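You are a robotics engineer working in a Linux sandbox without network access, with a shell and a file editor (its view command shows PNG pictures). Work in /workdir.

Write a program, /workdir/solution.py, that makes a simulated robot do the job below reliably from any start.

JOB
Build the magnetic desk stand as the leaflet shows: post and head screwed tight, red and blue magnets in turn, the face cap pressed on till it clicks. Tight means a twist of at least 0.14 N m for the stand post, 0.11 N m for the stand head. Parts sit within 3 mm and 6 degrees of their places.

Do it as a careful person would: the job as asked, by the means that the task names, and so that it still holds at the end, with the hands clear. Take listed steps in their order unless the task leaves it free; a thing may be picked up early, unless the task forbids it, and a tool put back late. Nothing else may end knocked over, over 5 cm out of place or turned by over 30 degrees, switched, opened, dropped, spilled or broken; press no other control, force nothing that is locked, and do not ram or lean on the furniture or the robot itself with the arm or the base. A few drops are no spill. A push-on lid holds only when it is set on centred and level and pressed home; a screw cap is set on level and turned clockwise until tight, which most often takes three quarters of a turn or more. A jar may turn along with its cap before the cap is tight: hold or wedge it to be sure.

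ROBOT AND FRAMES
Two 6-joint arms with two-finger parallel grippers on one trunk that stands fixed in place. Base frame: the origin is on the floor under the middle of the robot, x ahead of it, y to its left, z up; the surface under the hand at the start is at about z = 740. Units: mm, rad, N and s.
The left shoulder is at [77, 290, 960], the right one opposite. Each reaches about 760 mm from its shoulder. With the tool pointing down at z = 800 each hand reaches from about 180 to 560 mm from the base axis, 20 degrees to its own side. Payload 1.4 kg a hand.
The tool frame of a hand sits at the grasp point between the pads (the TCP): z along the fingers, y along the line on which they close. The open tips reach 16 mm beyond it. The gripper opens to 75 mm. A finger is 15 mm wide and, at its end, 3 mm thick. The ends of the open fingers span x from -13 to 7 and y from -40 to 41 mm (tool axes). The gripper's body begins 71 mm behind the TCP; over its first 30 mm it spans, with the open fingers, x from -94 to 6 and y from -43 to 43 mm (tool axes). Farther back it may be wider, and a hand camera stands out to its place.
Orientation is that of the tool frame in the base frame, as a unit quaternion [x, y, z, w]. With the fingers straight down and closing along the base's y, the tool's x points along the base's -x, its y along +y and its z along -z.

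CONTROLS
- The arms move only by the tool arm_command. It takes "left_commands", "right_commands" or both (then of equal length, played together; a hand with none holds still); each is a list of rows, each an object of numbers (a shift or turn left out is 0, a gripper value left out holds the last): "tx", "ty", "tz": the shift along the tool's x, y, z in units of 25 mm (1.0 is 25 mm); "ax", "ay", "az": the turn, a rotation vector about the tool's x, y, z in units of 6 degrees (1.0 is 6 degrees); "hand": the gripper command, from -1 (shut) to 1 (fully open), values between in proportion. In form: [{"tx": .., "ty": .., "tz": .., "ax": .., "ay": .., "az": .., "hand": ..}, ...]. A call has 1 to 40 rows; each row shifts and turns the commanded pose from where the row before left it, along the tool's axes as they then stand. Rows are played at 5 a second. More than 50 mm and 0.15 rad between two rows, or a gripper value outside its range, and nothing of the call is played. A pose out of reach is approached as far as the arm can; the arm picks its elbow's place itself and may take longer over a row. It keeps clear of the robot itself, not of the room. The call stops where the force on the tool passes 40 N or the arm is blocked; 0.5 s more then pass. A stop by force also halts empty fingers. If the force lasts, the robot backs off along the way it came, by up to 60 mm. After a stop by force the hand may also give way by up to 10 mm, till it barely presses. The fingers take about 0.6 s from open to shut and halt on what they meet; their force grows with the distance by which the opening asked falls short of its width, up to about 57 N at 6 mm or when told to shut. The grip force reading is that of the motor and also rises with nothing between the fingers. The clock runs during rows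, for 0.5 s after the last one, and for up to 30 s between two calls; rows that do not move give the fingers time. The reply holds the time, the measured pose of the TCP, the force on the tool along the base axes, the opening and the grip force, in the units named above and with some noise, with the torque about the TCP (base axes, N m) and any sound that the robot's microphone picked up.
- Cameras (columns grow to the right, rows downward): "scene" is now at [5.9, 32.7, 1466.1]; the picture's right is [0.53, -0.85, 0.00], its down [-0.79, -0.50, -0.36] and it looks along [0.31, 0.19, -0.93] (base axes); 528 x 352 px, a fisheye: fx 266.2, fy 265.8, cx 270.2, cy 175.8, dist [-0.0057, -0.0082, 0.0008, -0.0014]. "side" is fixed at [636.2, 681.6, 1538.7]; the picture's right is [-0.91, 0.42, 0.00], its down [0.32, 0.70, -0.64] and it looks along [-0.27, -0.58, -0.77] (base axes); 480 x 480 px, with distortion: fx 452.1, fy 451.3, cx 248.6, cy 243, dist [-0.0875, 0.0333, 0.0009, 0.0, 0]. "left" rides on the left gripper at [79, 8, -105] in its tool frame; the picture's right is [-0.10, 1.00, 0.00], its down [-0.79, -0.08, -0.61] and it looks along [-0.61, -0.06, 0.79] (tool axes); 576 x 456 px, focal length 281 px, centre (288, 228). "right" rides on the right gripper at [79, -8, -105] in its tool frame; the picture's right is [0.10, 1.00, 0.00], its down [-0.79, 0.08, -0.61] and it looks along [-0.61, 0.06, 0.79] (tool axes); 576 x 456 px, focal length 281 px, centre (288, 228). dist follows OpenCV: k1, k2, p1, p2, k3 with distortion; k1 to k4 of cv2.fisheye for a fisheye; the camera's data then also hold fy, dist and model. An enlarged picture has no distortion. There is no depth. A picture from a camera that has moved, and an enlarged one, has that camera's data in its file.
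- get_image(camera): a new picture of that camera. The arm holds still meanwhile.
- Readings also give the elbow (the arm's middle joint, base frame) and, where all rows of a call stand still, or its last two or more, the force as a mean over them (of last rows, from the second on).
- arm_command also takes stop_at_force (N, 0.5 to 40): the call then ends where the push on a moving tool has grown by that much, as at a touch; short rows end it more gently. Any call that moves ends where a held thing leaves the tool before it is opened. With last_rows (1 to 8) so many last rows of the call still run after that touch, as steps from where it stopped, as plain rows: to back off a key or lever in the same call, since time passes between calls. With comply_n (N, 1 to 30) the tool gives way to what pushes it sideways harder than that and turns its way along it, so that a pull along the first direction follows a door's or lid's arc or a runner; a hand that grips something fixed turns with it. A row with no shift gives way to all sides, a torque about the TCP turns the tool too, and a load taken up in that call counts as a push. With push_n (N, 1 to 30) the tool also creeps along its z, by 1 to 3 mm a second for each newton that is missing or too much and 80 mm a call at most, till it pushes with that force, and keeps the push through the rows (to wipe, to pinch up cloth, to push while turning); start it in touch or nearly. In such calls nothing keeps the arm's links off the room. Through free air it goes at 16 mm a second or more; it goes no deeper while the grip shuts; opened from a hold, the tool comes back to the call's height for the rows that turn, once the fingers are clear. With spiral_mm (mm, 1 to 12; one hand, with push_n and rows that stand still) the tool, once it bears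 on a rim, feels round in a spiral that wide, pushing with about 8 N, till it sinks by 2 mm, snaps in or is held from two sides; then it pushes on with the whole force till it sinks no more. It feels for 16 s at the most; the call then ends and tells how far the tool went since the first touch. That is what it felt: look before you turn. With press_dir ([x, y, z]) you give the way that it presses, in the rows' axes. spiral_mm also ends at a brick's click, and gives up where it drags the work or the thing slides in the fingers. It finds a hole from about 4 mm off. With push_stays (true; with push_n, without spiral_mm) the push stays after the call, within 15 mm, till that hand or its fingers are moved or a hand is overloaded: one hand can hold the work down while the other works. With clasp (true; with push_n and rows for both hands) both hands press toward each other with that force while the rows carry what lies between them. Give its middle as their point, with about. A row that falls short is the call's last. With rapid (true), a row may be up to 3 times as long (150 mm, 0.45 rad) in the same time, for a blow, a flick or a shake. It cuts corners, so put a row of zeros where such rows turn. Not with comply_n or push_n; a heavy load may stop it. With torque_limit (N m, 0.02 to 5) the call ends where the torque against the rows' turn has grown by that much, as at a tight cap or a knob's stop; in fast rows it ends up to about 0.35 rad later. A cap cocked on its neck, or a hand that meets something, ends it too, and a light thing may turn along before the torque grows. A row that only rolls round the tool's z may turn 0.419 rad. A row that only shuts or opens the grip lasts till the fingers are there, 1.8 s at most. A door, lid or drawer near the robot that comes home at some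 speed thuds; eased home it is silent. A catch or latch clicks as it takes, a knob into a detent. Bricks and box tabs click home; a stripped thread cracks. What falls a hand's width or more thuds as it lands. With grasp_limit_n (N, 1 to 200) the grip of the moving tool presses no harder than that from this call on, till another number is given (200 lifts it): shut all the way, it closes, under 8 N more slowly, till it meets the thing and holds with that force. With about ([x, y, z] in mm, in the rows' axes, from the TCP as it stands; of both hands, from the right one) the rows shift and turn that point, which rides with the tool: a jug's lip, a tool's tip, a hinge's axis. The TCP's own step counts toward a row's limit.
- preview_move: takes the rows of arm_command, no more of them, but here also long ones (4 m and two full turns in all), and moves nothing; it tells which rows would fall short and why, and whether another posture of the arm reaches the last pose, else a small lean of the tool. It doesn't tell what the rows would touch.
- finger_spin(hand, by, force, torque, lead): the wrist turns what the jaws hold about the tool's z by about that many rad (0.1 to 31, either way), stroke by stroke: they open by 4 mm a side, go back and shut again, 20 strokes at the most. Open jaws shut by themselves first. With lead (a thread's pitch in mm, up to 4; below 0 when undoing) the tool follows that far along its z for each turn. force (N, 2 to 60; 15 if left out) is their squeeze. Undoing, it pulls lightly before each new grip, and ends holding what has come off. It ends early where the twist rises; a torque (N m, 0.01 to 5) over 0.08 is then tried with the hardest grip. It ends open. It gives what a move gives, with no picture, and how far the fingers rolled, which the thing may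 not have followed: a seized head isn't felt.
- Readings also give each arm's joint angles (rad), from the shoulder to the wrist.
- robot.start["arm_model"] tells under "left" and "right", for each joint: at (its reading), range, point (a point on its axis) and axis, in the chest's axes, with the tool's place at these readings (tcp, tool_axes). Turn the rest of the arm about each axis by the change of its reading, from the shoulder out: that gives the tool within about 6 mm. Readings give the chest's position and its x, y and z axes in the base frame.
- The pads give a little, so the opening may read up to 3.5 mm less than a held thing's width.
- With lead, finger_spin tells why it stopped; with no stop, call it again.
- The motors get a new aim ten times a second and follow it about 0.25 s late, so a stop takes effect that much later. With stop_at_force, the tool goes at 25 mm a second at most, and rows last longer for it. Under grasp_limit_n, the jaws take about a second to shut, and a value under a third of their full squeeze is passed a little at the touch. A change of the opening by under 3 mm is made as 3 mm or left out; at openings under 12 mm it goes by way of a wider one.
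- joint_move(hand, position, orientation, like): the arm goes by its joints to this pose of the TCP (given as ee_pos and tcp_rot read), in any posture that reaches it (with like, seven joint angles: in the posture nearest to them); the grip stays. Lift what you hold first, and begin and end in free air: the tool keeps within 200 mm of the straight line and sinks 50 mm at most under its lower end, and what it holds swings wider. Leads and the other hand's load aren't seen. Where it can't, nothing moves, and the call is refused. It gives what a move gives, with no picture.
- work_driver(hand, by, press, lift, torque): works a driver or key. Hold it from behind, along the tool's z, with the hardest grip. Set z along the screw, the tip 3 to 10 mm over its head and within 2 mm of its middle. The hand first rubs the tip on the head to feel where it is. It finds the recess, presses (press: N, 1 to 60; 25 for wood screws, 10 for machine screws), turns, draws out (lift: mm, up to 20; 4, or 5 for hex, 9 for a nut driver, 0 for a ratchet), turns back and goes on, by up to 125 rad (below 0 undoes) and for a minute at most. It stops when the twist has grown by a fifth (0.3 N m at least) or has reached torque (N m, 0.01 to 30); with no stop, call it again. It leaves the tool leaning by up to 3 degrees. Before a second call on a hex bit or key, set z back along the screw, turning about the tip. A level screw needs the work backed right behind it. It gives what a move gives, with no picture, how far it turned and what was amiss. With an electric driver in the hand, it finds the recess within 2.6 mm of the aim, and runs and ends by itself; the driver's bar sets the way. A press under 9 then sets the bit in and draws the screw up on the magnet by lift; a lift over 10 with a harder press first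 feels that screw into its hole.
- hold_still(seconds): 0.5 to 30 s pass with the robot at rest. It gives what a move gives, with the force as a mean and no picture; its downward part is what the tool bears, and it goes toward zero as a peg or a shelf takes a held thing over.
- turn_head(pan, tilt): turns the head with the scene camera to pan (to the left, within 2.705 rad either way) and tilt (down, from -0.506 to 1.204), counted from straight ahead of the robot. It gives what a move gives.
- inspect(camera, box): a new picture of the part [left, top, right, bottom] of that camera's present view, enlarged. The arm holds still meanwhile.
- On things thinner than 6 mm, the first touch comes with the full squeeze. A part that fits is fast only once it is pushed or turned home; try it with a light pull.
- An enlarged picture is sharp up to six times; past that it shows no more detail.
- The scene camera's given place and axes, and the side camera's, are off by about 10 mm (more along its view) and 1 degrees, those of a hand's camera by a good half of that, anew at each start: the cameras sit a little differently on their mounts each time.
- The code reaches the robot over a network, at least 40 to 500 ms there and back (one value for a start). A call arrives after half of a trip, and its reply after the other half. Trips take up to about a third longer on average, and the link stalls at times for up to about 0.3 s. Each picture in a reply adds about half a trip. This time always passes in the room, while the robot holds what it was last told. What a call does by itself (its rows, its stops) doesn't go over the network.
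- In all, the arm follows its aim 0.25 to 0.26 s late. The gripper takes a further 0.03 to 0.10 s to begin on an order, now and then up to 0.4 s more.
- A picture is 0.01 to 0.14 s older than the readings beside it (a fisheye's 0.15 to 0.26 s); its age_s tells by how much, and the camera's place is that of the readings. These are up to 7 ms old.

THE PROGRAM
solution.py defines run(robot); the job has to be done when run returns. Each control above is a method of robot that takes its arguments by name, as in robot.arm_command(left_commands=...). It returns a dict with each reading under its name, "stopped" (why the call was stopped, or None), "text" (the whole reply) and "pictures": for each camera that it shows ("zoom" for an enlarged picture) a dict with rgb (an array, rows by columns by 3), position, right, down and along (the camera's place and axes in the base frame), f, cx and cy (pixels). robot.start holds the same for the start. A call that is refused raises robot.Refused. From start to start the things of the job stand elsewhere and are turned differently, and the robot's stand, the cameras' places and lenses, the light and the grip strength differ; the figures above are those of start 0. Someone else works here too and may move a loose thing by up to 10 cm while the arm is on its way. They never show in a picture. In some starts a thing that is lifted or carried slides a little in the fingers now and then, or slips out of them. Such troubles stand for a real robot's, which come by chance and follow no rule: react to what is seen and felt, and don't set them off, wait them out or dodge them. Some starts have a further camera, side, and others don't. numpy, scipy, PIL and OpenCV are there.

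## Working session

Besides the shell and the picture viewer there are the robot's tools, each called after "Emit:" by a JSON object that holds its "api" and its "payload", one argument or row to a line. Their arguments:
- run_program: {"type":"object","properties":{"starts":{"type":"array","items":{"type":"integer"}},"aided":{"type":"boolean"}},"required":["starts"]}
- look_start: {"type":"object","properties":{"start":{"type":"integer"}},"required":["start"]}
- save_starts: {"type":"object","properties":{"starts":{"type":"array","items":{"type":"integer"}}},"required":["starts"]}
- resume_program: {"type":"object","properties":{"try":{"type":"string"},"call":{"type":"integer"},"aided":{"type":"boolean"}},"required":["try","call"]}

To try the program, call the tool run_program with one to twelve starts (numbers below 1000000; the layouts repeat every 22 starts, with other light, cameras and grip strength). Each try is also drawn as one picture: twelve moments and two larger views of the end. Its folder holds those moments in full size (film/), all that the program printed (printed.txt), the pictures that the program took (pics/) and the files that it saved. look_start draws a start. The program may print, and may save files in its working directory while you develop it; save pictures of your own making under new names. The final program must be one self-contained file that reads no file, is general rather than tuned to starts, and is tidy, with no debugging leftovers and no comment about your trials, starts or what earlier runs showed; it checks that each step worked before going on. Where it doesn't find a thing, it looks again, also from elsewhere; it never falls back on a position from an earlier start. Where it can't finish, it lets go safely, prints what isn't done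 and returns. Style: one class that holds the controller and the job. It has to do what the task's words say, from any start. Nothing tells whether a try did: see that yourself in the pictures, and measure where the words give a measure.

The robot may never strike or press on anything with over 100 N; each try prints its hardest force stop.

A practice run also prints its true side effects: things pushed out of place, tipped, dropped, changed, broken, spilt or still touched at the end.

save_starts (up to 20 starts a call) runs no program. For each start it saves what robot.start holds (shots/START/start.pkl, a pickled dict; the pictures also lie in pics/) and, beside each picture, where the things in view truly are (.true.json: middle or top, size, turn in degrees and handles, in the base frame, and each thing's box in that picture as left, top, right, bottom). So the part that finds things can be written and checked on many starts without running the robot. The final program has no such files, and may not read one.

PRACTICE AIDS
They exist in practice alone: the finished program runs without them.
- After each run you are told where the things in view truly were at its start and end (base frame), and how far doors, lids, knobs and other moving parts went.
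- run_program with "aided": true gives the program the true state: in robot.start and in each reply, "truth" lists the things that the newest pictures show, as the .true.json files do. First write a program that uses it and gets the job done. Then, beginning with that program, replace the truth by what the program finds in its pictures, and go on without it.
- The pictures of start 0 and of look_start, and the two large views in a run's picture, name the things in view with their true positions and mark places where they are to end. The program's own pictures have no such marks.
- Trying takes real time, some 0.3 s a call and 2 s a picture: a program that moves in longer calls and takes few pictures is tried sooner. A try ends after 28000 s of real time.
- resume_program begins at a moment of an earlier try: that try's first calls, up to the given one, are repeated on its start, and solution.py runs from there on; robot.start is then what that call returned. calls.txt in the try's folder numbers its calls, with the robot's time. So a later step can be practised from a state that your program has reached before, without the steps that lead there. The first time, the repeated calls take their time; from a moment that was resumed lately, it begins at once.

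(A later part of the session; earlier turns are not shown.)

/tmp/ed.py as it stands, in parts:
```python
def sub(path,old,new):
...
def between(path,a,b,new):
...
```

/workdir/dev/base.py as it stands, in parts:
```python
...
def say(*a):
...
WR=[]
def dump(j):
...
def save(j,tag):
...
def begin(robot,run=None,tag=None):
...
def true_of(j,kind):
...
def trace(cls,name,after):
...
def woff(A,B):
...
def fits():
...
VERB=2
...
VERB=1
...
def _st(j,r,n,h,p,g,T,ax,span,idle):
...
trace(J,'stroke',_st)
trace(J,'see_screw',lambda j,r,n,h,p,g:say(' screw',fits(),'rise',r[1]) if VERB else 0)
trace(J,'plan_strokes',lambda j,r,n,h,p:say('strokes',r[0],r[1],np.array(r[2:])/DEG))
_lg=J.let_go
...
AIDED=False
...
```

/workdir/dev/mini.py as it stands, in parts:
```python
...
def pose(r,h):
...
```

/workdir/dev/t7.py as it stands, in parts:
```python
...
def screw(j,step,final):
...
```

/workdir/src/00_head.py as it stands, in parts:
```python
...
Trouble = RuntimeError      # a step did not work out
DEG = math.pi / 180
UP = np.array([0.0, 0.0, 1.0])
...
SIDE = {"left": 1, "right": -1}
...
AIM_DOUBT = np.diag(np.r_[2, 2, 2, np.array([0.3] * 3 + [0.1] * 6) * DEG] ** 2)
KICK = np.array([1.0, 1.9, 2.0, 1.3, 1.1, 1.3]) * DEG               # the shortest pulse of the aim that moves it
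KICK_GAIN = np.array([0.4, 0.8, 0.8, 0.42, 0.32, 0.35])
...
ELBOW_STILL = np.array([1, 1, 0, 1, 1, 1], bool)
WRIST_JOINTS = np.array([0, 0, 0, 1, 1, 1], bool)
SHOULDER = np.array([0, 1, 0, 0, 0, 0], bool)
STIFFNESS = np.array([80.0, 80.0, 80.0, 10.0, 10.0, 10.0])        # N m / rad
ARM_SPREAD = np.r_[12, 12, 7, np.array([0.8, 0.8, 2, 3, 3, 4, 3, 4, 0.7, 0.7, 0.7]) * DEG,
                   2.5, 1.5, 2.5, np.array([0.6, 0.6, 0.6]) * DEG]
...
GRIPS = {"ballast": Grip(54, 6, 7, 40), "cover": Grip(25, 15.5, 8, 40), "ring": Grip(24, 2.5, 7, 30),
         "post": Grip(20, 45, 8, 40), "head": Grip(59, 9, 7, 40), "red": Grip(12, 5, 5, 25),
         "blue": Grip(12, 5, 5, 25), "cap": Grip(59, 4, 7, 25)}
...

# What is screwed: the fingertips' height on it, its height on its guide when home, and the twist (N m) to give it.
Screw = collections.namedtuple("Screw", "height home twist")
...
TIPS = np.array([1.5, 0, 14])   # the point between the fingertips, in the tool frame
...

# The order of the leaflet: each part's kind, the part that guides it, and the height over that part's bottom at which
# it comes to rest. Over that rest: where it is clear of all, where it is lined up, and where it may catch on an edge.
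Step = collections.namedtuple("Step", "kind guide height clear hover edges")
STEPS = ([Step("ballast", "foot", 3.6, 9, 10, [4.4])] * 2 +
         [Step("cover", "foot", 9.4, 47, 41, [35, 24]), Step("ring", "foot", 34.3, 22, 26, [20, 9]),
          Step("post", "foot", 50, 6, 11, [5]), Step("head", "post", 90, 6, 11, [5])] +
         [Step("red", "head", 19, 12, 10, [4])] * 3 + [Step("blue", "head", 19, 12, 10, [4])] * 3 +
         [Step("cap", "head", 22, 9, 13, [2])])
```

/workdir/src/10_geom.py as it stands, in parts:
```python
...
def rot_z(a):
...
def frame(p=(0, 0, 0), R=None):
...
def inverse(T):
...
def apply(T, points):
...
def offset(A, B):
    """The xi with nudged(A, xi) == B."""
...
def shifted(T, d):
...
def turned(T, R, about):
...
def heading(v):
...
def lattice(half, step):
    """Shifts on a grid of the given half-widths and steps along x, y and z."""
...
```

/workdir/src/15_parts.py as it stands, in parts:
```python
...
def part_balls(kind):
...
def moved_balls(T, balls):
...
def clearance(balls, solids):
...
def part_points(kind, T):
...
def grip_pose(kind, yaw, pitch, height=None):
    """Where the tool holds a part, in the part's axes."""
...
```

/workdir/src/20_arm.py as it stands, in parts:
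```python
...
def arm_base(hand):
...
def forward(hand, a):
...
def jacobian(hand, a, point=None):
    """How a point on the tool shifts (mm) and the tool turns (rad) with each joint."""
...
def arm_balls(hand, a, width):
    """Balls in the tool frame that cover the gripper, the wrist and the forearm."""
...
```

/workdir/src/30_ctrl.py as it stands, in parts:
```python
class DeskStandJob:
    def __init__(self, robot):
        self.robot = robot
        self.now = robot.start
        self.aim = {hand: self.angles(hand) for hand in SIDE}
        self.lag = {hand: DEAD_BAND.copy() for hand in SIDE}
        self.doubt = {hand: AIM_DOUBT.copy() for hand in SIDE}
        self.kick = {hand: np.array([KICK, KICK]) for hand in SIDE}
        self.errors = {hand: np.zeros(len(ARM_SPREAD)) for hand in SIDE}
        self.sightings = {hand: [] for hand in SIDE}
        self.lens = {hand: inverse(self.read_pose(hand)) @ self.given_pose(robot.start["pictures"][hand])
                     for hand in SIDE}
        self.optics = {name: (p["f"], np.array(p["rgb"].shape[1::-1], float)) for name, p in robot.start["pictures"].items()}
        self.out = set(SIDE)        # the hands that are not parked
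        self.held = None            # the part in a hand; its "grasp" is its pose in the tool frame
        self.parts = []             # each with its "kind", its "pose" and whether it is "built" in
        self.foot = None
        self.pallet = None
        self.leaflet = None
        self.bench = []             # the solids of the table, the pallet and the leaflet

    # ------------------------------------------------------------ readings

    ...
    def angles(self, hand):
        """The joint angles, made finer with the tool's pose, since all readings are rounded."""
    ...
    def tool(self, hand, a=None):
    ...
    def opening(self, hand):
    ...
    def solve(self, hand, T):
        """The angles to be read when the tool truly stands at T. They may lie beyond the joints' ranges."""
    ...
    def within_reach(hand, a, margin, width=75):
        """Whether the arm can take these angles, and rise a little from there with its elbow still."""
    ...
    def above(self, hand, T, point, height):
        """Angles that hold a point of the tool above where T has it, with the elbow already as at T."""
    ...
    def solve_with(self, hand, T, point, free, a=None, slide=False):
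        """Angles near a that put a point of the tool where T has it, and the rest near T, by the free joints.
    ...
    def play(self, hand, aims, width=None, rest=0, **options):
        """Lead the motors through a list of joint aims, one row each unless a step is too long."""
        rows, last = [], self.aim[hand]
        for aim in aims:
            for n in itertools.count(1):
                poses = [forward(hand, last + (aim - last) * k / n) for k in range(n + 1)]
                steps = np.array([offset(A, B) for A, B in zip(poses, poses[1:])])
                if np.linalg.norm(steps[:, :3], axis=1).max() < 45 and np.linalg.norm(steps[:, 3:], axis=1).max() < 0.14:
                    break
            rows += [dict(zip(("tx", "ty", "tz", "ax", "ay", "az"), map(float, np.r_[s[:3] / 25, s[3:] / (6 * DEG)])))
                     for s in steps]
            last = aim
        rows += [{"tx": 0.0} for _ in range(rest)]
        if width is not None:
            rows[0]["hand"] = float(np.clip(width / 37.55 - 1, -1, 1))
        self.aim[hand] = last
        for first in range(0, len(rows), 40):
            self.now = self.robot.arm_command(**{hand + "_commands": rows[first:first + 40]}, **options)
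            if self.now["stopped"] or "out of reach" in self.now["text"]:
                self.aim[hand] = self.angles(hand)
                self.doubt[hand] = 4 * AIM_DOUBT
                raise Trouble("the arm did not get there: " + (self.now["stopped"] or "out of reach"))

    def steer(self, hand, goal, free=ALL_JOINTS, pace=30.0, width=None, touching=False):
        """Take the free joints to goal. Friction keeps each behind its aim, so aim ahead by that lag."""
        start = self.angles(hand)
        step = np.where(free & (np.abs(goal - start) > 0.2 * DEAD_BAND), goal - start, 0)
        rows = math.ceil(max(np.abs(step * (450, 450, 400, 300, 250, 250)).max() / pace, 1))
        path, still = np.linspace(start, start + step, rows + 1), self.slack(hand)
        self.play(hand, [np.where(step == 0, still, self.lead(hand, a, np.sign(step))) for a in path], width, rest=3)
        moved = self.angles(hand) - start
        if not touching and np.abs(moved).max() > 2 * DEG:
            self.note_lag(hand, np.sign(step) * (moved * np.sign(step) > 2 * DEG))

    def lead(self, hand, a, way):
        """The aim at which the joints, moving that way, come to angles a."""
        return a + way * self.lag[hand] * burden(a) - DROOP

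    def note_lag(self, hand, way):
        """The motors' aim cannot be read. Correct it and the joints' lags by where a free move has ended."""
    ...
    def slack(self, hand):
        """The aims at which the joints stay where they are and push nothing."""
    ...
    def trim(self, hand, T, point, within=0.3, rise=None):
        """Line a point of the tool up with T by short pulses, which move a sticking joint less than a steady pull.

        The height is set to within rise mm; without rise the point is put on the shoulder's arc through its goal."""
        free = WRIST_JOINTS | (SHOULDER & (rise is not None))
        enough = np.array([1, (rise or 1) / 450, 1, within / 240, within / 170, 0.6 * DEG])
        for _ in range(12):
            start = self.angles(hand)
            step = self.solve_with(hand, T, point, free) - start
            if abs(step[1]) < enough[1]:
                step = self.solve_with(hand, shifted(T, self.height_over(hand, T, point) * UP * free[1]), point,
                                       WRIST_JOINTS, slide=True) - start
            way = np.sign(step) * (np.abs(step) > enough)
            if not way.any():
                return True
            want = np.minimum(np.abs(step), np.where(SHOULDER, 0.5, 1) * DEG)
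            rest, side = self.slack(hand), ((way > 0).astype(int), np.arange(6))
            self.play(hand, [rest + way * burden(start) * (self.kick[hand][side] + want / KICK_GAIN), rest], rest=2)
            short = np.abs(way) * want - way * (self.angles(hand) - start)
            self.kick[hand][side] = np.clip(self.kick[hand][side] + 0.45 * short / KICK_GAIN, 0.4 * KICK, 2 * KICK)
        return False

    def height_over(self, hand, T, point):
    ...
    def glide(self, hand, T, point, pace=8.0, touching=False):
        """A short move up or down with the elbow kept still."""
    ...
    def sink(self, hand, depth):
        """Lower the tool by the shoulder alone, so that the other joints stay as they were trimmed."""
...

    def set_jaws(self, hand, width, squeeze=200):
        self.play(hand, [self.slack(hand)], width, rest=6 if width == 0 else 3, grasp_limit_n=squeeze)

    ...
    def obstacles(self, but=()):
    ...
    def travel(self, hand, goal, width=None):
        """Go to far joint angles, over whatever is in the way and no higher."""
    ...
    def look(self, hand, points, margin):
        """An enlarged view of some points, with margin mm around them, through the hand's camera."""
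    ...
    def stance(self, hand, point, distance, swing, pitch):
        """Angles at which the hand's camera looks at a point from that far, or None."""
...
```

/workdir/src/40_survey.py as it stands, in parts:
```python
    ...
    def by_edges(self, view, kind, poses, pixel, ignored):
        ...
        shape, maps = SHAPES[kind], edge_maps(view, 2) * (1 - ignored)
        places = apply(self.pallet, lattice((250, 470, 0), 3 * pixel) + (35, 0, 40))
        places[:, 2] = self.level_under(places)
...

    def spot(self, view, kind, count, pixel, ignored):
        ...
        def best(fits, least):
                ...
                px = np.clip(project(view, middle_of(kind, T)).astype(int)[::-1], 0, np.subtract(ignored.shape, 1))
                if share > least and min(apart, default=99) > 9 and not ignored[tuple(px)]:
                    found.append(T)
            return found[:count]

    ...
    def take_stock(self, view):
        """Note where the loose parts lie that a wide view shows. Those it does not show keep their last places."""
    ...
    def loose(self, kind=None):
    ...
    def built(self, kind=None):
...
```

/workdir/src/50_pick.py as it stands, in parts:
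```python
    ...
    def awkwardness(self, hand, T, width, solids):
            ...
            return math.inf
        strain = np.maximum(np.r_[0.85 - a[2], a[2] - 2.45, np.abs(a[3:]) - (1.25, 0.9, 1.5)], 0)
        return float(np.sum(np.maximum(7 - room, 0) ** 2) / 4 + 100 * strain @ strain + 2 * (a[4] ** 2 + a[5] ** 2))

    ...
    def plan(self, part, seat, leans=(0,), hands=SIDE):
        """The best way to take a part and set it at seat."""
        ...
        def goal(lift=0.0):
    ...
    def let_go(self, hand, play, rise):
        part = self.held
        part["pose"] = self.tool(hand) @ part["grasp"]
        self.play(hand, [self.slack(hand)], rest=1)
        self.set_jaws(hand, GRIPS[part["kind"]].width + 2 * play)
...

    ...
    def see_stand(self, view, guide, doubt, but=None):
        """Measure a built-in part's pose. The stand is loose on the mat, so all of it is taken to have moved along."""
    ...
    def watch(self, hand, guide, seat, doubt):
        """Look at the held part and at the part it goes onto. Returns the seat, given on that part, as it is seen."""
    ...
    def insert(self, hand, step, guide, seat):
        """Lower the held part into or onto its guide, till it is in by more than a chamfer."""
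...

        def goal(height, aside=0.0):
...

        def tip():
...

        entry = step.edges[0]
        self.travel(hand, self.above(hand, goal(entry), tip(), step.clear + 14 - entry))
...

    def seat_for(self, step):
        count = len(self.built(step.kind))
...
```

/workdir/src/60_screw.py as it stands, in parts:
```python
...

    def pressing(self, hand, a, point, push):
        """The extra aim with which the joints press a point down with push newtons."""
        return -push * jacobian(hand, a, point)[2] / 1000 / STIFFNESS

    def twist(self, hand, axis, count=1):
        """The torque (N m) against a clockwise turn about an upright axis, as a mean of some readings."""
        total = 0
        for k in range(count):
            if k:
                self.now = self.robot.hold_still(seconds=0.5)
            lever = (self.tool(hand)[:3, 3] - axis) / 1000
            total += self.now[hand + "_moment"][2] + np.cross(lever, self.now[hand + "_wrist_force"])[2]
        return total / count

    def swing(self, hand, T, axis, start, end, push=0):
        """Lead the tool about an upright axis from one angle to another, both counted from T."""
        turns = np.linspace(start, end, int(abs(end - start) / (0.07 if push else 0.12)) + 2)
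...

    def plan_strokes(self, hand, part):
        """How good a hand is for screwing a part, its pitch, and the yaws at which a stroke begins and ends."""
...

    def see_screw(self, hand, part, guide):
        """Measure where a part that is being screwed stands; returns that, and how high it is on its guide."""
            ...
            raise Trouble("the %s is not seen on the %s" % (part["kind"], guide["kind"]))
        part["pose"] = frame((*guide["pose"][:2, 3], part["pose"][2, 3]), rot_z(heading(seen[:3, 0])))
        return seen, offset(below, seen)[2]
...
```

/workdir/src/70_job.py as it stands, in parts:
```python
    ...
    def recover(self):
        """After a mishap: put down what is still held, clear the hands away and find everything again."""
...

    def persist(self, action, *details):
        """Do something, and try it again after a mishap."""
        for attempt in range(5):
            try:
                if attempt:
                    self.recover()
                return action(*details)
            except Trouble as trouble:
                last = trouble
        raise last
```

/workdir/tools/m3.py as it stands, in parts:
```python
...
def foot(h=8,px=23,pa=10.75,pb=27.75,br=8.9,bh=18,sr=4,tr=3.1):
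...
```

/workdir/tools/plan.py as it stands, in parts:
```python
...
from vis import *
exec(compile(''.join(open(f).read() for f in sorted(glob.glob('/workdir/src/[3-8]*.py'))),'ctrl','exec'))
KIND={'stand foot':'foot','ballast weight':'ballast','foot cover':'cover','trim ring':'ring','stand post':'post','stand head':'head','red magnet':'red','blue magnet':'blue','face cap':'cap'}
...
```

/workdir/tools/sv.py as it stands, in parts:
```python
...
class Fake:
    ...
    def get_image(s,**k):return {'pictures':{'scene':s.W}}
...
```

```bash
cd /workdir && cp -r src /tmp/src_029 && cat > /tmp/e1.py <<'E'
import sys;sys.path.insert(0,'/tmp')
from ed import *
H,C,S,P,W,J=['/workdir/src/'+f for f in('00_head.py','30_ctrl.py','40_survey.py','50_pick.py','60_screw.py','70_job.py')]
sub(H,'SHOULDER = np.array([0, 1, 0, 0, 0, 0], bool)\n','SHOULDER = np.array([0, 1, 0, 0, 0, 0], bool)\nLIFTING_JOINTS = np.array([0, 1, 1, 0, 0, 0], bool)\n')
between(H,'# What is screwed','LEANS =','''# What is screwed: the fingertips' height on it, its height on its guide when home, and the twist (N m) it needs.
Screw = collections.namedtuple("Screw", "height home twist")
SCREWS = {"post": Screw(45, 44.3, 0.14), "head": Screw(6, 84.3, 0.11)}
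CAP_TOP = 16.0

''')
between(H,'# The order of the leaflet',None,'''# The order of the leaflet: each part's kind, the part that guides it, and the height over that part's bottom at which
# it comes to rest. Over that rest: where it is clear of all, where it is lined up, where it meets its guide, and
# where it is past the last edge on which it could catch.
Step = collections.namedtuple("Step", "kind guide height clear hover entry inside")
STEPS = ([Step("ballast", "foot", 3.6, 9, 10, 4.4, 2.1)] * 2 +
         [Step("cover", "foot", 9.4, 47, 41, 35, 21), Step("ring", "foot", 34.3, 22, 26, 20, 6.5),
          Step("post", "foot", 50, 6, 11, 5, 2.7), Step("head", "post", 90, 6, 11, 5, 2.7)] +
         [Step("red", "head", 19, 12, 10, 4, 1.7)] * 3 + [Step("blue", "head", 19, 12, 10, 4, 1.7)] * 3 +
         [Step("cap", "head", 21, 10, 14, 3, 1.5)])
''')
# ---- controller
sub(C,'''        self.bench = []             # the solids of the table, the pallet and the leaflet
''','''        self.bench = []             # the solids of the table, the pallet and the leaflet
        self.clicked = False
''')
sub(C,'''            if self.now["stopped"] or "out of reach"''','''            self.clicked |= any(sound in self.now["text"].partition("heard:")[2] for sound in ("snap", "click"))
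            if self.now["stopped"] or "out of reach"''')
sub(C,'''            short = np.abs(way) * want - way * (self.angles(hand) - start)
            self.kick[hand][side] = np.clip(self.kick[hand][side] + 0.45 * short / KICK_GAIN, 0.4 * KICK, 2 * KICK)
''','''            moved = self.angles(hand) - start
            short = np.abs(way) * want - way * moved
            self.kick[hand][side] = np.clip(self.kick[hand][side] + 0.45 * short / KICK_GAIN, 0.4 * KICK, 2 * KICK)
            crept = LIFTING_JOINTS & (way == 0) & (np.abs(moved) > 0.2 * DEG)
            if crept.any():         # a joint that was to stay has moved, so its aim is not where it was thought
                self.doubt[hand] += AIM_DOUBT / 20
                self.note_lag(hand, np.sign(moved) * crept)
''')
sub(C,'''    def set_jaws(self''','''    def pressing(self, hand, a, point, push):
        """The extra aim with which the joints press a point down with push newtons."""
        return -push * jacobian(hand, a, point)[2] / 1000 / STIFFNESS

    def wiggle(self, hand, point, depth):
        """Lean lightly on a held part and lead it round in a widening circle, till it has sunk by depth."""
        start = self.tool(hand)
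        a = self.solve_with(hand, shifted(start, -4 * UP), point, ELBOW_STILL)
        middle = self.lead(hand, a, SHOULDER) + self.pressing(hand, a, apply(start, point), 3)
        circle = np.array([(0, 0, 0, math.cos(t), math.sin(t), 0) for t in np.arange(9) * math.pi / 4])
        for size in np.arange(1.1, 3.0, 0.45) * DEG:
            self.play(hand, [middle, *(middle + size * circle), middle], rest=1)
            if self.height_over(hand, start, point) < -depth:
                return

    def set_jaws(self''')
# ---- pick
sub(P,'np.r_[0.85 - a[2],','np.r_[1.0 - a[2],')
between(P,'        entry = step.edges[0]','    def seat_for','''        self.travel(hand, self.above(hand, goal(step.entry), tip(), step.clear + 14 - step.entry))
        at = self.watch(hand, guide, seat, 6)
        stood = guide["pose"][:3, 3]
        for aside in (0, 1.2, -1.2):      # the camera judges distance least well
            self.glide(hand, goal(step.hover), tip())
            self.trim(hand, goal(step.entry), tip(), 0.6)
            at = self.watch(hand, guide, seat, 2)
            self.trim(hand, goal(step.entry - 0.5, aside), tip(), 0.25)
            self.sink(hand, self.height_over(hand, goal(step.entry - 9), tip()))
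            while True:
                at = self.watch(hand, guide, seat, 2)
                height = self.height_over(hand, goal(0), tip())
                if height < step.inside:
                    return at
                self.wiggle(hand, tip(), min(height - step.inside + 1.5, 5))
                if self.height_over(hand, goal(0), tip()) > max(height - 1.5, step.inside):
                    break
            self.glide(hand, shifted(self.tool(hand), (22 + max(step.entry - height, 0)) * UP), TIPS)
            if np.linalg.norm(guide["pose"][:3, 3] - stood) > 12:
                break
        raise Trouble("the %s does not go in" % part["kind"])

''')
# ---- screw
between(W,'    def pressing','    def twist','')
between(W,'    def twist','    def swing','''    def twist(self, hand, axis):
        """The torque (N m) against a clockwise turn about an upright axis."""
        lever = (self.tool(hand)[:3, 3] - axis) / 1000
        return self.now[hand + "_moment"][2] + np.cross(lever, self.now[hand + "_wrist_force"])[2]

''')
between(W,'    def plan_strokes','    def see_screw','''    def plan_strokes(self, hand, part, height):
        """How good a hand is for working on top of the stand, its pitch, and the yaws between which it can turn."""
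        kind, place = part["kind"], frame(part["pose"][:3, 3])
        solids = self.obstacles(self.built())
        middle = heading(place[:3, 3] - arm_base(hand))
        ways = []
        for degrees in range(10, 56, 5):
            def easy(yaw):
                T = place @ grip_pose(kind, yaw, degrees * DEG, height)
                a = self.solve(hand, T)
                return (self.within_reach(hand, a, 0.2) and a[2] > 0.9 and
                        clearance(moved_balls(T, arm_balls(hand, a, 75)), solids) > 15)

            first, last = (len(list(itertools.takewhile(easy, middle + side * np.arange(0, 51, 5) * DEG))) - 1
                           for side in (1, -1))
            worth = first + last - degrees / 2 + (hand in self.out) - 100 * (first + last < 8)
            ways.append((worth, hand, degrees * DEG, middle + 5 * DEG * first, middle - 5 * DEG * last))
        return max(ways)

''')
between(W,'        part["pose"] = frame((*guide["pose"][:2, 3], part',None,'''        height = offset(below, seen)[2]
        part["pose"] = frame(guide["pose"][:3, 3] + height * UP, rot_z(heading(seen[:3, 0])))
        return seen, height - SCREWS[part["kind"]].home

    def stroke(self, hand, part, T, axis, span, step, push, enough):
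        """Turn the gripped part clockwise in steps, by span or till the last two twists read are enough.

        The hand presses down so that the loose foot does not turn along. Returns the turn and the twists."""
        twists, turn = [], 0.0
        while turn < span - 1e-6 and not (len(twists) > 1 and np.mean(twists[-2:]) > enough):
            start, turn = turn, min(turn + step, span)
            self.swing(hand, T, axis, -start, -turn, push)
            twists.append(self.twist(hand, axis))
            if twists[-1] > enough + 0.1:
                twists.append(twists[-1])
        part["pose"] = part["pose"] @ frame(R=rot_z(-turn))
        self.play(hand, [self.slack(hand)], rest=1)
        return turn, twists

    def tighten(self, step):
        """Run a part down its thread in long strokes, then pull it tight in short ones that cannot tip the stand."""
        kind, (part,), (guide,), screw = step.kind, self.built(step.kind), self.built(step.guide), SCREWS[step.kind]
        worth, hand, pitch, first, last = max(self.plan_strokes(hand, part, screw.height) for hand in SIDE)
        if worth < -50:
            raise Trouble("no hand can turn the %s" % kind)

        def grip(pose, yaw):
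            return frame(pose[:3, 3]) @ grip_pose(kind, yaw, pitch, screw.height)

        width, middle = min(GRIPS[kind].width + 24, 75), (first + last) / 2
        over = part_balls(kind)[:, 2].max() - screw.height + 15
        self.travel(hand, self.above(hand, grip(part["pose"], middle), TIPS, over), width)
        seen, left = self.see_screw(hand, part, guide)
        self.glide(hand, grip(seen, middle), TIPS)
        yaw, idle, snug, margin = middle, [0.06] * 3, False, 0.09
        for _ in range(int(6 * 2 * math.pi / (first - last)) + 10):
            start = middle + 15 * DEG if snug else first
            self.swing(hand, grip(seen, start), seen[:3, 3], yaw - start, 0)
            seen, left = self.see_screw(hand, part, guide)
            self.trim(hand, grip(seen, start), TIPS, 1.2, 3)
            self.set_jaws(hand, 0)
            if not -4.5 < self.opening(hand) - GRIPS[kind].width < 1.5:
                raise Trouble("the fingers did not close on the %s" % kind)
            friction = np.median(idle)      # the twist read while the thread runs free is the arm's own
            if snug:
                way = 36 * DEG, 3 * DEG, 22, friction + screw.twist + margin
            else:
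                way = first - last, first - last if left > 1.0 else 12 * DEG, 11, friction + 0.06
            turn, twists = self.stroke(hand, part, grip(seen, start), seen[:3, 3], *way)
            yaw = start - turn
            self.set_jaws(hand, width)
            reached = np.mean(twists[-2:])
            if snug and reached > way[-1]:
                break
            if snug and reached > friction + screw.twist:
                margin = max(margin - 0.02, 0.035)
            idle += twists[:-2] if len(twists) > 1 else twists
            snug = left < 1.0 and (reached > friction + 0.05 or left < -0.1)
        else:
            raise Trouble("the %s does not come tight" % kind)
        _, left = self.see_screw(hand, part, guide)
        self.glide(hand, shifted(self.tool(hand), over * UP), TIPS)
        if left > 2:
            raise Trouble("the %s has jammed on its thread" % kind)
        part["pose"][2, 3] = guide["pose"][2, 3] + screw.home

    def press(self, step):
        """Press the cap home with the shut fingertips, harder and harder till it clicks."""
        (part,), (guide,) = self.built(step.kind), self.built(step.guide)
        _, hand, pitch, first, last = max(self.plan_strokes(hand, part, CAP_TOP) for hand in SIDE)
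        grip = grip_pose(step.kind, (first + last) / 2, pitch, CAP_TOP)
        self.travel(hand, self.above(hand, frame(part["pose"][:3, 3]) @ grip, TIPS, 25), 0)
        view = self.look(hand, part_points(step.kind, part["pose"]), 25)
        T = frame(self.see_stand(view, guide, 7)[:3, 3] + step.height * UP) @ grip
        self.glide(hand, shifted(T, 8 * UP), TIPS)
        self.trim(hand, T, TIPS, 0.8)
        self.sink(hand, self.height_over(hand, T, TIPS) + 2)
        a = self.angles(hand)
        for push in (7, 12, 17, 22, 26, 30):
            if not self.clicked:
                self.play(hand, [self.lead(hand, a, SHOULDER) + self.pressing(hand, a, apply(T, TIPS), push)], rest=3)
        self.play(hand, [self.slack(hand)], rest=1)
        self.glide(hand, shifted(T, 30 * UP), TIPS)
        if not self.clicked:
            part["built"] = False
            raise Trouble("the cap does not click")
''')
E
python3 /tmp/e1.py && sed -n '/def search/,$p' src/40_survey.py | head -3; cat tools/plan.py | head -50
```

```text
    def search(self, kind):
        """Look for a part that the head's camera does not show, through the hands' cameras."""
        for x, y in ((130, 0), (130, -220), (130, 220), (-80, 0), (-80, -250), (-80, 250), (130, -400), (130, 400)):
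import sys,time;sys.path.insert(0,'/workdir/tools')
from vis import *
exec(compile(''.join(open(f).read() for f in sorted(glob.glob('/workdir/src/[3-8]*.py'))),'ctrl','exec'))
KIND={'stand foot':'foot','ballast weight':'ballast','foot cover':'cover','trim ring':'ring','stand post':'post','stand head':'head','red magnet':'red','blue magnet':'blue','face cap':'cap'}
class R:pass
def job(n):
    r=R();r.start=pickle.load(open('shots/%d/start.pkl'%n,'rb'));j=DeskStandJob(r);j.out={'left'}
    for t in truth(n):
        c=np.array(t['centre'])
        if 'pallet' in t['name']:j.pallet=frame((c[0],c[1],MAT))
        if t['name'] in KIND:
            k=KIND[t['name']];yaw=t['yaw']*DEG+(math.pi/2 if k in('ballast','foot') else 0)
            T=frame((c[0],c[1],t['foot_top_z'][0]),rot_z(yaw))
            if 5<t['tilt']<175:T=shifted(resting(k,rot_z(yaw)@rot_y(90*DEG if t['tilt']>80 else 0)),(c[0],c[1],TABLE if k in COLOURS or k=='head' else MAT))
            j.parts.append(dict(kind=k,pose=T,built=k=='foot'))
    j.foot=next(p for p in j.parts if p['kind']=='foot')
    boxes=(((-210,-900,-300),(700,900,-12)),((-150,-350,-12),(150,350,0)))
    j.bench=[hull(apply(j.pallet,corners(*b))) for b in boxes]+[prism(4,MAT,MAT+11,*apply(j.pallet,p)[:2]) for p in PEGS]
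    j.leaflet=apply(j.pallet@frame((215,30,-12)),LEAFLET_BULK);j.bench.append(hull(j.leaflet))
    return j
if __name__=='__main__':
  for n in map(int,sys.argv[1:]):
    j=job(n);out=[];t0=time.time()
    for step in STEPS:
        g,seat=j.seat_for(step)
        ws=[j.plan(p,g['pose']@seat) for p in j.loose(step.kind)]
        if not ws:out.append(step.kind+' MISSING');continue
        w=min(ws,key=lambda w:w.cost);p=w.part
        out.append('%s %s'%(step.kind[:3],'%s%d c%.0f'%(w.hand[0],round(w.pitch/DEG),w.cost) if w.hand else 'INF')+(str((p['pose'][:2,3]-j.foot['pose'][:2,3]).astype(int)) if w.cost>30 else ''))
        if w.hand:j.out={w.hand}
        p['built']=True;p['pose']=g['pose']@seat
        if step.kind in SCREWS:
            p['pose']=shifted(p['pose'],-5.7*UP)
            if step.kind=='head':p['pose']=p['pose']@frame(R=rot_z(n*17*DEG))
            out.append('/'.join('%d:%d'%(round(x[0]/DEG),round((x[1]-x[2])/DEG)) for x in [j.plan_strokes(h,p)[-3:] for h in SIDE]))
    print(n,j.foot['pose'][:2,3].astype(int),'%.0fs'%(time.time()-t0),' | '.join(out),flush=True)
```

```bash
cd /workdir && cat > /tmp/e2.py <<'E'
import sys;sys.path.insert(0,'/tmp')
from ed import *
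H,C,S,P,W,J=['/workdir/src/'+f for f in('00_head.py','30_ctrl.py','40_survey.py','50_pick.py','60_screw.py','70_job.py')]
sub(W,'''            idle += twists[:-2] if len(twists) > 1 else twists
            snug = left < 1.0 and (reached > friction + 0.05 or left < -0.1)
''','''            idle += [] if snug else twists
            snug = left < -0.1 or left < 2 and reached > friction + 0.05
''')
sub(H,'PEGS =','REGION = (250, 470, 0)    # half sizes of where parts are looked for, about a point 35 mm behind the pallet\'s middle\nPEGS =')
sub(S,'lattice((250, 470, 0), 3 * pixel)','lattice(REGION, 3 * pixel)')
sub(S,'''                if share > least and min(apart, default=99) > 9 and not ignored[tuple(px)]:
''','''                near = np.all(np.abs(apply(inverse(self.pallet), T[:3, 3]) - (35, 0, 0))[:2] < np.add(REGION[:2], 10))
                if share > least and min(apart, default=99) > 9 and near and not ignored[tuple(px)]:
''')
between(S,'        for x, y in ((130, 0), (130, -220)',None,'''        behind = self.foot["pose"][:3, 3] + (70, 0, 0)
        looks = [(behind, hand, swing * SIDE[hand]) for swing in (-20, -50) for hand in SIDE]
        for x, y in ((130, -220), (130, 220), (-80, 0), (-80, -250), (-80, 250), (130, -400), (130, 400)):
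            looks.append((apply(self.pallet, (x, y, 0)), "left" if y > 0 else "right", 0))
        for place, hand, swing in sorted(looks, key=lambda look: look[1] not in self.out):
            a = self.stance(hand, place, 320, swing * DEG, 0)
            if a is not None:
                self.travel(hand, a, width=75)
                self.take_stock(self.look(hand, place[None], 140))
                if self.loose(kind):
                    return
        raise Trouble("no %s is found" % kind)
''')
sub(P,'''        part = self.held
        at = self.insert(hand, step, guide, seat)
''','''        part, self.clicked = self.held, False
        at = self.insert(hand, step, guide, seat)
''')
between(J,'    def persist(self',None,'''    def persist(self, action, *details):
        """Do something, and try it again after a mishap."""
        for attempt in range(6):
            try:
                if attempt:
                    self.recover()
                return action(*details)
            except (Trouble, self.robot.Refused) as trouble:
                last = trouble
        raise Trouble(str(last))

    def build(self, number):
        """Do one step of the leaflet, or what is left of it."""
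        step = STEPS[number]
        if len(self.built(step.kind)) < STEPS[:number + 1].count(step):
            self.place(step)
        if step.kind in SCREWS:
            self.tighten(step)
        if step.kind == "cap":
            self.press(step)
''')
B='/workdir/dev/base.py'
between(B,'TW=[]','trace(J,\'see_screw\'','''def _st(j,r,n,h,p,T,ax,span,step,push,enough):
    aim,a,f=WR[-2][1:4];e=woff(turned(T,rot_z(-r[0]),ax),j.tool(h,a));j.robot.get_image(camera=h) if AIDED else 0
    say(' stroke %d'%(r[0]/DEG),'p%d'%push,' '.join('%d'%(100*t) for t in r[1]),'/%d'%(100*enough),'F',f,'e',e.round(1),'left %.1f'%(p['pose'][2,3]-j.built({'post':'foot','head':'post'}[p['kind']])[0]['pose'][2,3]-SCREWS[p['kind']].home),true_of(j,p['kind']),true_of(j,'foot'),'#',j.robot.n)
trace(J,'stroke',_st)
trace(J,'wiggle',lambda j,r,n,h,p,d:say('  wiggle',n,j.held['kind'],'sank %.1f of %.1f'%(forward(h,WR[-n-1][2])[2,3]-forward(h,WR[-1][2])[2,3],d),j.now[h+'_wrist_force']))
trace(J,'press',lambda j,r,n,s:say('PRESSED',n,[w[3] for w in WR[-5:-2]],fits()))
''')
sub(B,"lambda j,r,n,h,p,g:say(' screw',fits(),'rise',r[1]) if VERB else 0","lambda j,r,n,h,p,g:say(' screw',fits(),'left',r[1]) if VERB>1 else 0")
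sub(B,"lambda j,r,n,h,p:say('strokes'","lambda j,r,n,h,p,z:say('strokes'")
sub('/workdir/tools/plan.py','j.plan_strokes(h,p)[-3:]','j.plan_strokes(h,p,SCREWS[step.kind].height)[-3:]')
E
python3 /tmp/e2.py && cat > dev/t8.py <<'E'
START=int(os.getcwd().split('start')[-1])
def run(robot):
    j=begin(robot)
    try:
        j.persist(j.survey)
        j.persist(j.calibrate,'right');j.persist(j.calibrate,'left');save(j,'cal')
        for i in range(len(STEPS)):
            j.persist(j.build,i)
        say('DONE',j.robot.n)
    finally:dump(j);say('lag',j.lag['left']/DEG,j.lag['right']/DEG,'kick',j.kick['left'].ravel()/DEG)
E
./build.sh dev/base.py dev/t8.py && (python3 tools/plan.py 6 12 20 21 13 > /tmp/p1 & python3 tools/plan.py 10 16 7 0 17 >/tmp/p2; wait; cat /tmp/p1 /tmp/p2)
```

```text
6 [580 100] 11s bal l30 c13 | bal l20 c9 | cov l25 c7 | rin l25 c11 | pos l25 c5 | 35:100/55:60 | hea l40 c11 | 35:80/55:40 | red l30 c16 | red l40 c25 | red INF[-200   50] | blu l35 c41[-140 -266] | blu r50 c57[  95 -192] | blu INF[-196  -61] | cap r50 c24
12 [530   0] 13s bal l30 c14 | bal l20 c10 | cov l25 c7 | rin l25 c11 | pos l30 c5 | 35:100/35:100 | hea r30 c7 | 40:90/40:90 | red r30 c16 | red r35 c19 | red l30 c17 | blu r30 c36[-140 -266] | blu l40 c41[-144 -229] | blu INF[-200   21] | cap r35 c9
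20 [530   0] 12s bal l30 c14 | bal l20 c10 | cov l25 c7 | rin l25 c11 | pos l30 c5 | 35:100/35:100 | hea r30 c7 | 40:90/40:90 | red r35 c19 | red r35 c19 | red r45 c38[84 -4] | blu l35 c36[-171  -30] | blu r30 c36[-140 -266] | blu r30 c34[  97 -116] | cap r30 c10
21 [530 -50] 16s bal r25 c13 | bal r30 c15 | cov l30 c11 | rin l30 c14 | pos l35 c8 | 45:100/25:90 | hea r25 c4 | 45:80/30:90 | red r30 c16 | red r25 c15 | red r25 c14 | blu r30 c39[ -43 -151] | blu r30 c35[-140 -266] | blu r30 c32[ 22 -80] | cap r25 c7
13 [530 100] 11s bal l20 c9 | bal l10 c8 | cov l15 c5 | rin l15 c9 | pos l20 c1 | 20:100/50:80 | hea l20 c2 | 25:100/50:70 | red l35 c19 | red r45 c28 | red r45 c27 | blu l30 c33[ -44 -158] | blu l30 c32[-140 -266] | blu l45 c71[127 -71] | cap r45 c19
10 [380  50] 16s bal l10 c8 | bal l0 c10 | cov l10 c5 | rin l0 c10 | pos l10 c0 | 10:100/10:100 | hea r15 c1 | 10:100/15:100 | red r15 c12 | red r15 c12 | red r20 c13 | blu l20 c31[-140 -266] | blu r20 c31[ 109 -254] | blu l0 c41[-175  -33] | cap r15 c4
16 [380   0] 16s bal l10 c9 | bal l0 c10 | cov l10 c5 | rin l5 c10 | pos l10 c0 | 10:100/10:100 | hea r10 c1 | 10:100/10:100 | red r10 c11 | red r10 c11 | red r10 c12 | blu r15 c28 | blu r15 c29 | blu l30 c34[-140 -266] | cap r10 c4
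7 [480  50] 16s bal l15 c8 | bal l10 c8 | cov l10 c4 | rin l10 c9 | pos l15 c0 | 15:100/30:90 | hea r30 c6 | 20:100/35:90 | red l15 c13 | red r25 c16 | red r30 c18 | blu l20 c32[-174  -11] | blu r30 c32[-106 -251] | blu l30 c32[-140 -266] | cap r30 c9
0 [480  50] 15s bal l15 c8 | bal l10 c8 | cov l10 c4 | rin l10 c9 | pos l15 c0 | 15:100/30:90 | hea r30 c6 | 20:100/35:90 | red l20 c14 | red r30 c17 | red l30 c22 | blu l20 c29 | blu l25 c33[ -43 -158] | blu r30 c34[-140 -266] | cap r30 c8
17 [430 100] 15s bal l10 c8 | bal l10 c8 | cov l10 c5 | rin l10 c9 | pos l10 c0 | 10:100/30:90 | hea l15 c1 | 10:100/35:90 | red l15 c11 | red l20 c13 | red r25 c17 | blu l15 c32[-132 -135] | blu l15 c29 | blu l10 c30[-188   62] | cap r30 c9
```

Emit:
{"api": "run_program", "payload": {
  "starts": [0,7,10,6,21],
  "aided": true
}}

```text
start 0: the program crashed; ended at 2428 s after 1131 calls; force stops 0; side effects: none; picture: runs/030_start0/film.png
truly, at the start (base frame, mm): ballast weight middle [345.0, 185.0, 759.0], turned -87.0 degrees; ballast weight middle [410.0, 185.0, 759.0], turned -94.0 degrees; foot cover middle [530.0, 374.0, 764.0], turned -153.0 degrees; trim ring middle [365.0, 315.0, 757.0], turned -90.0 degrees; red magnet middle [608.0, 64.0, 746.0], turned 130.0 degrees; blue magnet middle [437.0, -108.0, 758.0], turned 151.0 degrees; red magnet middle [411.0, -69.0, 758.0], turned 22.0 degrees; blue magnet middle [298.0, -106.0, 758.0], turned -91.0 degrees; red magnet middle [400.0, -216.0, 758.0], turned -90.0 degrees; blue magnet middle [340.0, -216.0, 758.0], turned -90.0 degrees; stand post middle [515.0, 185.0, 800.0], turned -90.0 degrees; stand head middle [543.0, -94.0, 763.0], turned 141.0 degrees; face cap middle [572.0,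 -243.0, 760.0], turned -43.0 degrees; desk stand pallet middle [440.0, 50.0, 751.0], turned -90.0 degrees; stand foot middle [480.0, 50.0, 780.0], turned -90.0 degrees
truly, at the end (base frame, mm): ballast weight middle [384.0, 104.0, 763.0], turned 110.0 degrees; ballast weight middle [340.0, 88.0, 763.0], turned 109.0 degrees; foot cover middle [361.0, 96.0, 774.0], turned 13.0 degrees; trim ring middle [361.0, 96.0, 792.0], turned 70.0 degrees; red magnet middle [346.0, 89.0, 907.0], turned 100.0 degrees; blue magnet middle [347.0, 107.0, 907.0], turned 176.0 degrees; red magnet middle [376.0, 86.0, 907.0], turned 40.0 degrees; blue magnet middle [378.0, 104.0, 907.0], turned -95.0 degrees; red magnet middle [363.0, 115.0, 907.0], turned -54.0 degrees; blue magnet middle [360.0, 79.0, 907.0], turned -101.0 degrees; stand post middle [361.0, 97.0, 845.0], turned 88.0 degrees; stand head middle [361.0, 97.0, 894.0], turned 56.0 degrees; face cap middle [364.0, 98.0, 912.0], turned 9.0 degrees
Traceback (most recent call last):
  File "solution.py", line 1833, in run
    j.persist(j.build,i)
    ~~~~~~~~~^^^^^^^^^^^
  File "solution.py", line 1703, in persist
    raise Trouble(str(last))
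<run_path>.Trouble: the stand is not seen

start 7: the program ran to its end; ended at 2216 s after 1163 calls; force stops 0; side effects: none; picture: runs/030_start7/film.png
truly, at the start (base frame, mm): ballast weight middle [345.0, 185.0, 759.0], turned -87.0 degrees; ballast weight middle [410.0, 185.0, 759.0], turned -94.0 degrees; foot cover middle [513.0, 380.0, 764.0], turned 39.0 degrees; trim ring middle [365.0, 315.0, 757.0], turned -90.0 degrees; red magnet middle [299.0, -129.0, 758.0], turned 13.0 degrees; blue magnet middle [374.0, -201.0, 758.0], turned 92.0 degrees; red magnet middle [550.0, -2.0, 758.0], turned -79.0 degrees; blue magnet middle [306.0, 39.0, 758.0], turned -81.0 degrees; red magnet middle [400.0, -216.0, 758.0], turned -90.0 degrees; blue magnet middle [340.0, -216.0, 758.0], turned -90.0 degrees; stand post middle [515.0, 185.0, 800.0], turned -90.0 degrees; stand head middle [471.0, -168.0, 763.0], turned 36.0 degrees; face cap middle [567.0, -246.0, 760.0], turned 119.0 degrees; desk stand pallet middle [440.0, 50.0, 751.0], turned -90.0 degrees; stand foot middle [480.0, 50.0, 780.0], turned -90.0 degrees
truly, at the end (base frame, mm): ballast weight middle [465.0, 72.0, 763.0], turned -105.0 degrees; ballast weight middle [508.0, 61.0, 763.0], turned -105.0 degrees; foot cover middle [486.0, 66.0, 774.0], turned -22.0 degrees; trim ring middle [487.0, 66.0, 792.0], turned -140.0 degrees; red magnet middle [505.0, 68.0, 907.0], turned 77.0 degrees; blue magnet middle [469.0, 64.0, 907.0], turned 70.0 degrees; red magnet middle [479.0, 49.0, 907.0], turned -74.0 degrees; blue magnet middle [494.0, 83.0, 907.0], turned -50.0 degrees; red magnet middle [477.0, 81.0, 907.0], turned -57.0 degrees; blue magnet middle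 [497.0, 51.0, 907.0], turned 11.0 degrees; stand post middle [487.0, 66.0, 845.0], turned -134.0 degrees; stand head middle [487.0, 66.0, 894.0], turned 35.0 degrees; face cap middle [487.0, 66.0, 909.0], turned 149.0 degrees; stand foot middle [487.0, 66.0, 780.0], turned -105.0 degrees; desk stand pallet middle [440.0, 51.0, 751.0], turned -90.0 degrees; desk stand leaflet middle [756.0, 46.0, 873.0], turned -87.0 degrees

start 10: the program crashed; ended at 3119 s after 1464 calls; force stops 0; side effects: none; picture: runs/030_start10/film.png
truly, at the start (base frame, mm): ballast weight middle [245.0, 185.0, 759.0], turned -87.0 degrees; ballast weight middle [310.0, 185.0, 759.0], turned -94.0 degrees; foot cover middle [423.0, 368.0, 764.0], turned -14.0 degrees; trim ring middle [265.0, 315.0, 757.0], turned -90.0 degrees; red magnet middle [472.0, 30.0, 758.0], turned 131.0 degrees; blue magnet middle [489.0, -204.0, 758.0], turned 163.0 degrees; red magnet middle [226.0, -29.0, 758.0], turned -85.0 degrees; blue magnet middle [205.0, 17.0, 758.0], turned -81.0 degrees; red magnet middle [300.0, -216.0, 758.0], turned -90.0 degrees; blue magnet middle [240.0, -216.0, 758.0], turned -90.0 degrees; stand post middle [415.0, 185.0, 800.0], turned -90.0 degrees; stand head middle [430.0, -98.0, 763.0], turned -95.0 degrees; face cap middle [415.0, -215.0, 760.0], turned -90.0 degrees; stand foot middle [380.0, 50.0, 780.0], turned -90.0 degrees; desk stand pallet middle [340.0, 50.0, 751.0], turned -90.0 degrees; desk stand leaflet middle [644.0, 102.0, 873.0], turned -94.0 degrees
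truly, at the end (base frame, mm): ballast weight middle [334.0, 78.0, 763.0], turned -178.0 degrees; ballast weight middle [332.0, 124.0, 763.0], turned -178.0 degrees; foot cover middle [332.0, 100.0, 774.0], turned -152.0 degrees; trim ring middle [332.0, 100.0, 792.0], turned 114.0 degrees; red magnet middle [328.0, 82.0, 907.0], turned 126.0 degrees; blue magnet middle [489.0, -203.0, 758.0], turned 163.0 degrees; red magnet middle [350.0, 104.0, 907.0], turned -58.0 degrees; blue magnet middle [205.0, 18.0, 758.0], turned -81.0 degrees; red magnet middle [320.0, 113.0, 907.0], turned -54.0 degrees; blue magnet middle [345.0, 87.0, 907.0], turned -48.0 degrees; stand post middle [333.0, 100.0, 845.0], turned 133.0 degrees; stand head middle [333.0, 100.0, 894.0], turned 164.0 degrees; face cap middle [415.0, -214.0, 760.0], turned -90.0 degrees; desk stand pallet middle [340.0, 51.0, 751.0], turned -90.0 degrees; stand foot middle [333.0, 100.0, 780.0], turned -178.0 degrees; desk stand leaflet middle [644.0, 102.0, 873.0], turned -94.0 degrees
Traceback (most recent call last):
  File "solution.py", line 1833, in run
    j.persist(j.build,i)
    ~~~~~~~~~^^^^^^^^^^^
  File "solution.py", line 1703, in persist
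    raise Trouble(str(last))
<run_path>.Trouble: the blue is not where it was

start 6: the program did not end by itself; ended at 1910 s after 952 calls; force stops 0; side effects: none; picture: runs/030_start6/film.png
truly, at the start (base frame, mm): ballast weight middle [445.0, 235.0, 759.0], turned -87.0 degrees; ballast weight middle [510.0, 235.0, 759.0], turned -94.0 degrees; foot cover middle [569.0, 453.0, 764.0], turned 141.0 degrees; trim ring middle [465.0, 365.0, 757.0], turned -90.0 degrees; red magnet middle [457.0, -37.0, 758.0], turned 111.0 degrees; blue magnet middle [675.0, -92.0, 758.0], turned 127.0 degrees; red magnet middle [380.0, 156.0, 746.0], turned 88.0 degrees; blue magnet middle [384.0, 44.0, 746.0], turned 88.0 degrees; red magnet middle [500.0, -166.0, 758.0], turned -90.0 degrees; blue magnet middle [440.0, -166.0, 758.0], turned -90.0 degrees; stand post middle [615.0, 235.0, 800.0], turned -90.0 degrees; stand head middle [595.0, -24.0, 763.0], turned 178.0 degrees; face cap middle [711.0, -191.0, 755.0], turned 77.0 degrees; desk stand pallet middle [540.0, 100.0, 751.0], turned -90.0 degrees; stand foot middle [580.0, 100.0, 780.0], turned -90.0 degrees
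truly, at the end (base frame, mm): ballast weight middle [559.0, 101.0, 763.0], turned -96.0 degrees; ballast weight middle [605.0, 96.0, 763.0], turned -96.0 degrees; foot cover middle [583.0, 98.0, 774.0], turned 86.0 degrees; trim ring middle [583.0, 98.0, 792.0], turned -136.0 degrees; red magnet middle [566.0, 90.0, 907.0], turned 128.0 degrees; blue magnet middle [568.0, 109.0, 907.0], turned 161.0 degrees; red magnet middle [585.0, 116.0, 907.0], turned -62.0 degrees; blue magnet middle [600.0, 106.0, 907.0], turned -141.0 degrees; red magnet middle [597.0, 87.0, 907.0], turned -64.0 degrees; blue magnet middle [582.0, 81.0, 907.0], turned -36.0 degrees; stand post middle [583.0, 98.0, 845.0], turned -119.0 degrees; stand head middle [583.0, 98.0, 894.0], turned 174.0 degrees; face cap middle [713.0, -191.0, 755.0], turned 77.0 degrees

start 21: the program ran to its end; ended at 1982 s after 1050 calls; force stops 0; side effects: none; picture: runs/030_start21/film.png
truly, at the start (base frame, mm): ballast weight middle [395.0, 85.0, 759.0], turned -87.0 degrees; ballast weight middle [460.0, 85.0, 759.0], turned -94.0 degrees; foot cover middle [546.0, 289.0, 764.0], turned 12.0 degrees; trim ring middle [415.0, 215.0, 757.0], turned -90.0 degrees; red magnet middle [348.0, -168.0, 758.0], turned 98.0 degrees; blue magnet middle [487.0, -201.0, 758.0], turned 139.0 degrees; red magnet middle [395.0, -115.0, 758.0], turned -49.0 degrees; blue magnet middle [552.0, -130.0, 758.0], turned 76.0 degrees; red magnet middle [450.0, -316.0, 758.0], turned -90.0 degrees; blue magnet middle [390.0, -316.0, 758.0], turned -90.0 degrees; stand post middle [565.0, 85.0, 800.0], turned -90.0 degrees; stand head middle [374.0, -49.0, 763.0], turned 178.0 degrees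; face cap middle [565.0, -315.0, 760.0], turned -90.0 degrees; desk stand pallet middle [490.0, -50.0, 751.0], turned -90.0 degrees; stand foot middle [530.0, -50.0, 780.0], turned -90.0 degrees; blue t-shirt middle [657.0, 553.0, 784.0], its own corners (two of the hem, then the upper outer ends) [[563.0, 545.0, 743.0], [667.0, 571.0, 742.0], [576.0, 428.0, 752.0], [589.0, 612.0, 741.0]], the middle of its top edge [766.0, 521.0, 744.0], 12% lying open
truly, at the end (base frame, mm): ballast weight middle [564.0, -50.0, 763.0], turned -98.0 degrees; ballast weight middle [519.0, -43.0, 763.0], turned -97.0 degrees; foot cover middle [542.0, -47.0, 774.0], turned -25.0 degrees; trim ring middle [542.0, -47.0, 792.0], turned -135.0 degrees; red magnet middle [555.0, -59.0, 907.0], turned 99.0 degrees; blue magnet middle [538.0, -64.0, 907.0], turned 115.0 degrees; red magnet middle [525.0, -52.0, 907.0], turned -49.0 degrees; blue magnet middle [560.0, -42.0, 907.0], turned 82.0 degrees; red magnet middle [545.0, -30.0, 907.0], turned -56.0 degrees; blue magnet middle [529.0, -35.0, 907.0], turned -44.0 degrees; stand post middle [542.0, -47.0, 845.0], turned -125.0 degrees; stand head middle [542.0, -47.0, 894.0], turned 167.0 degrees; face cap middle [542.0, -47.0, 909.0], turned -68.0 degrees; stand foot middle [542.0, -47.0, 780.0], turned -98.0 degrees; desk stand pallet middle [491.0, -50.0, 751.0], turned -90.0 degrees; desk stand leaflet middle [780.0, -135.0, 873.0], turned -83.0 degrees
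```

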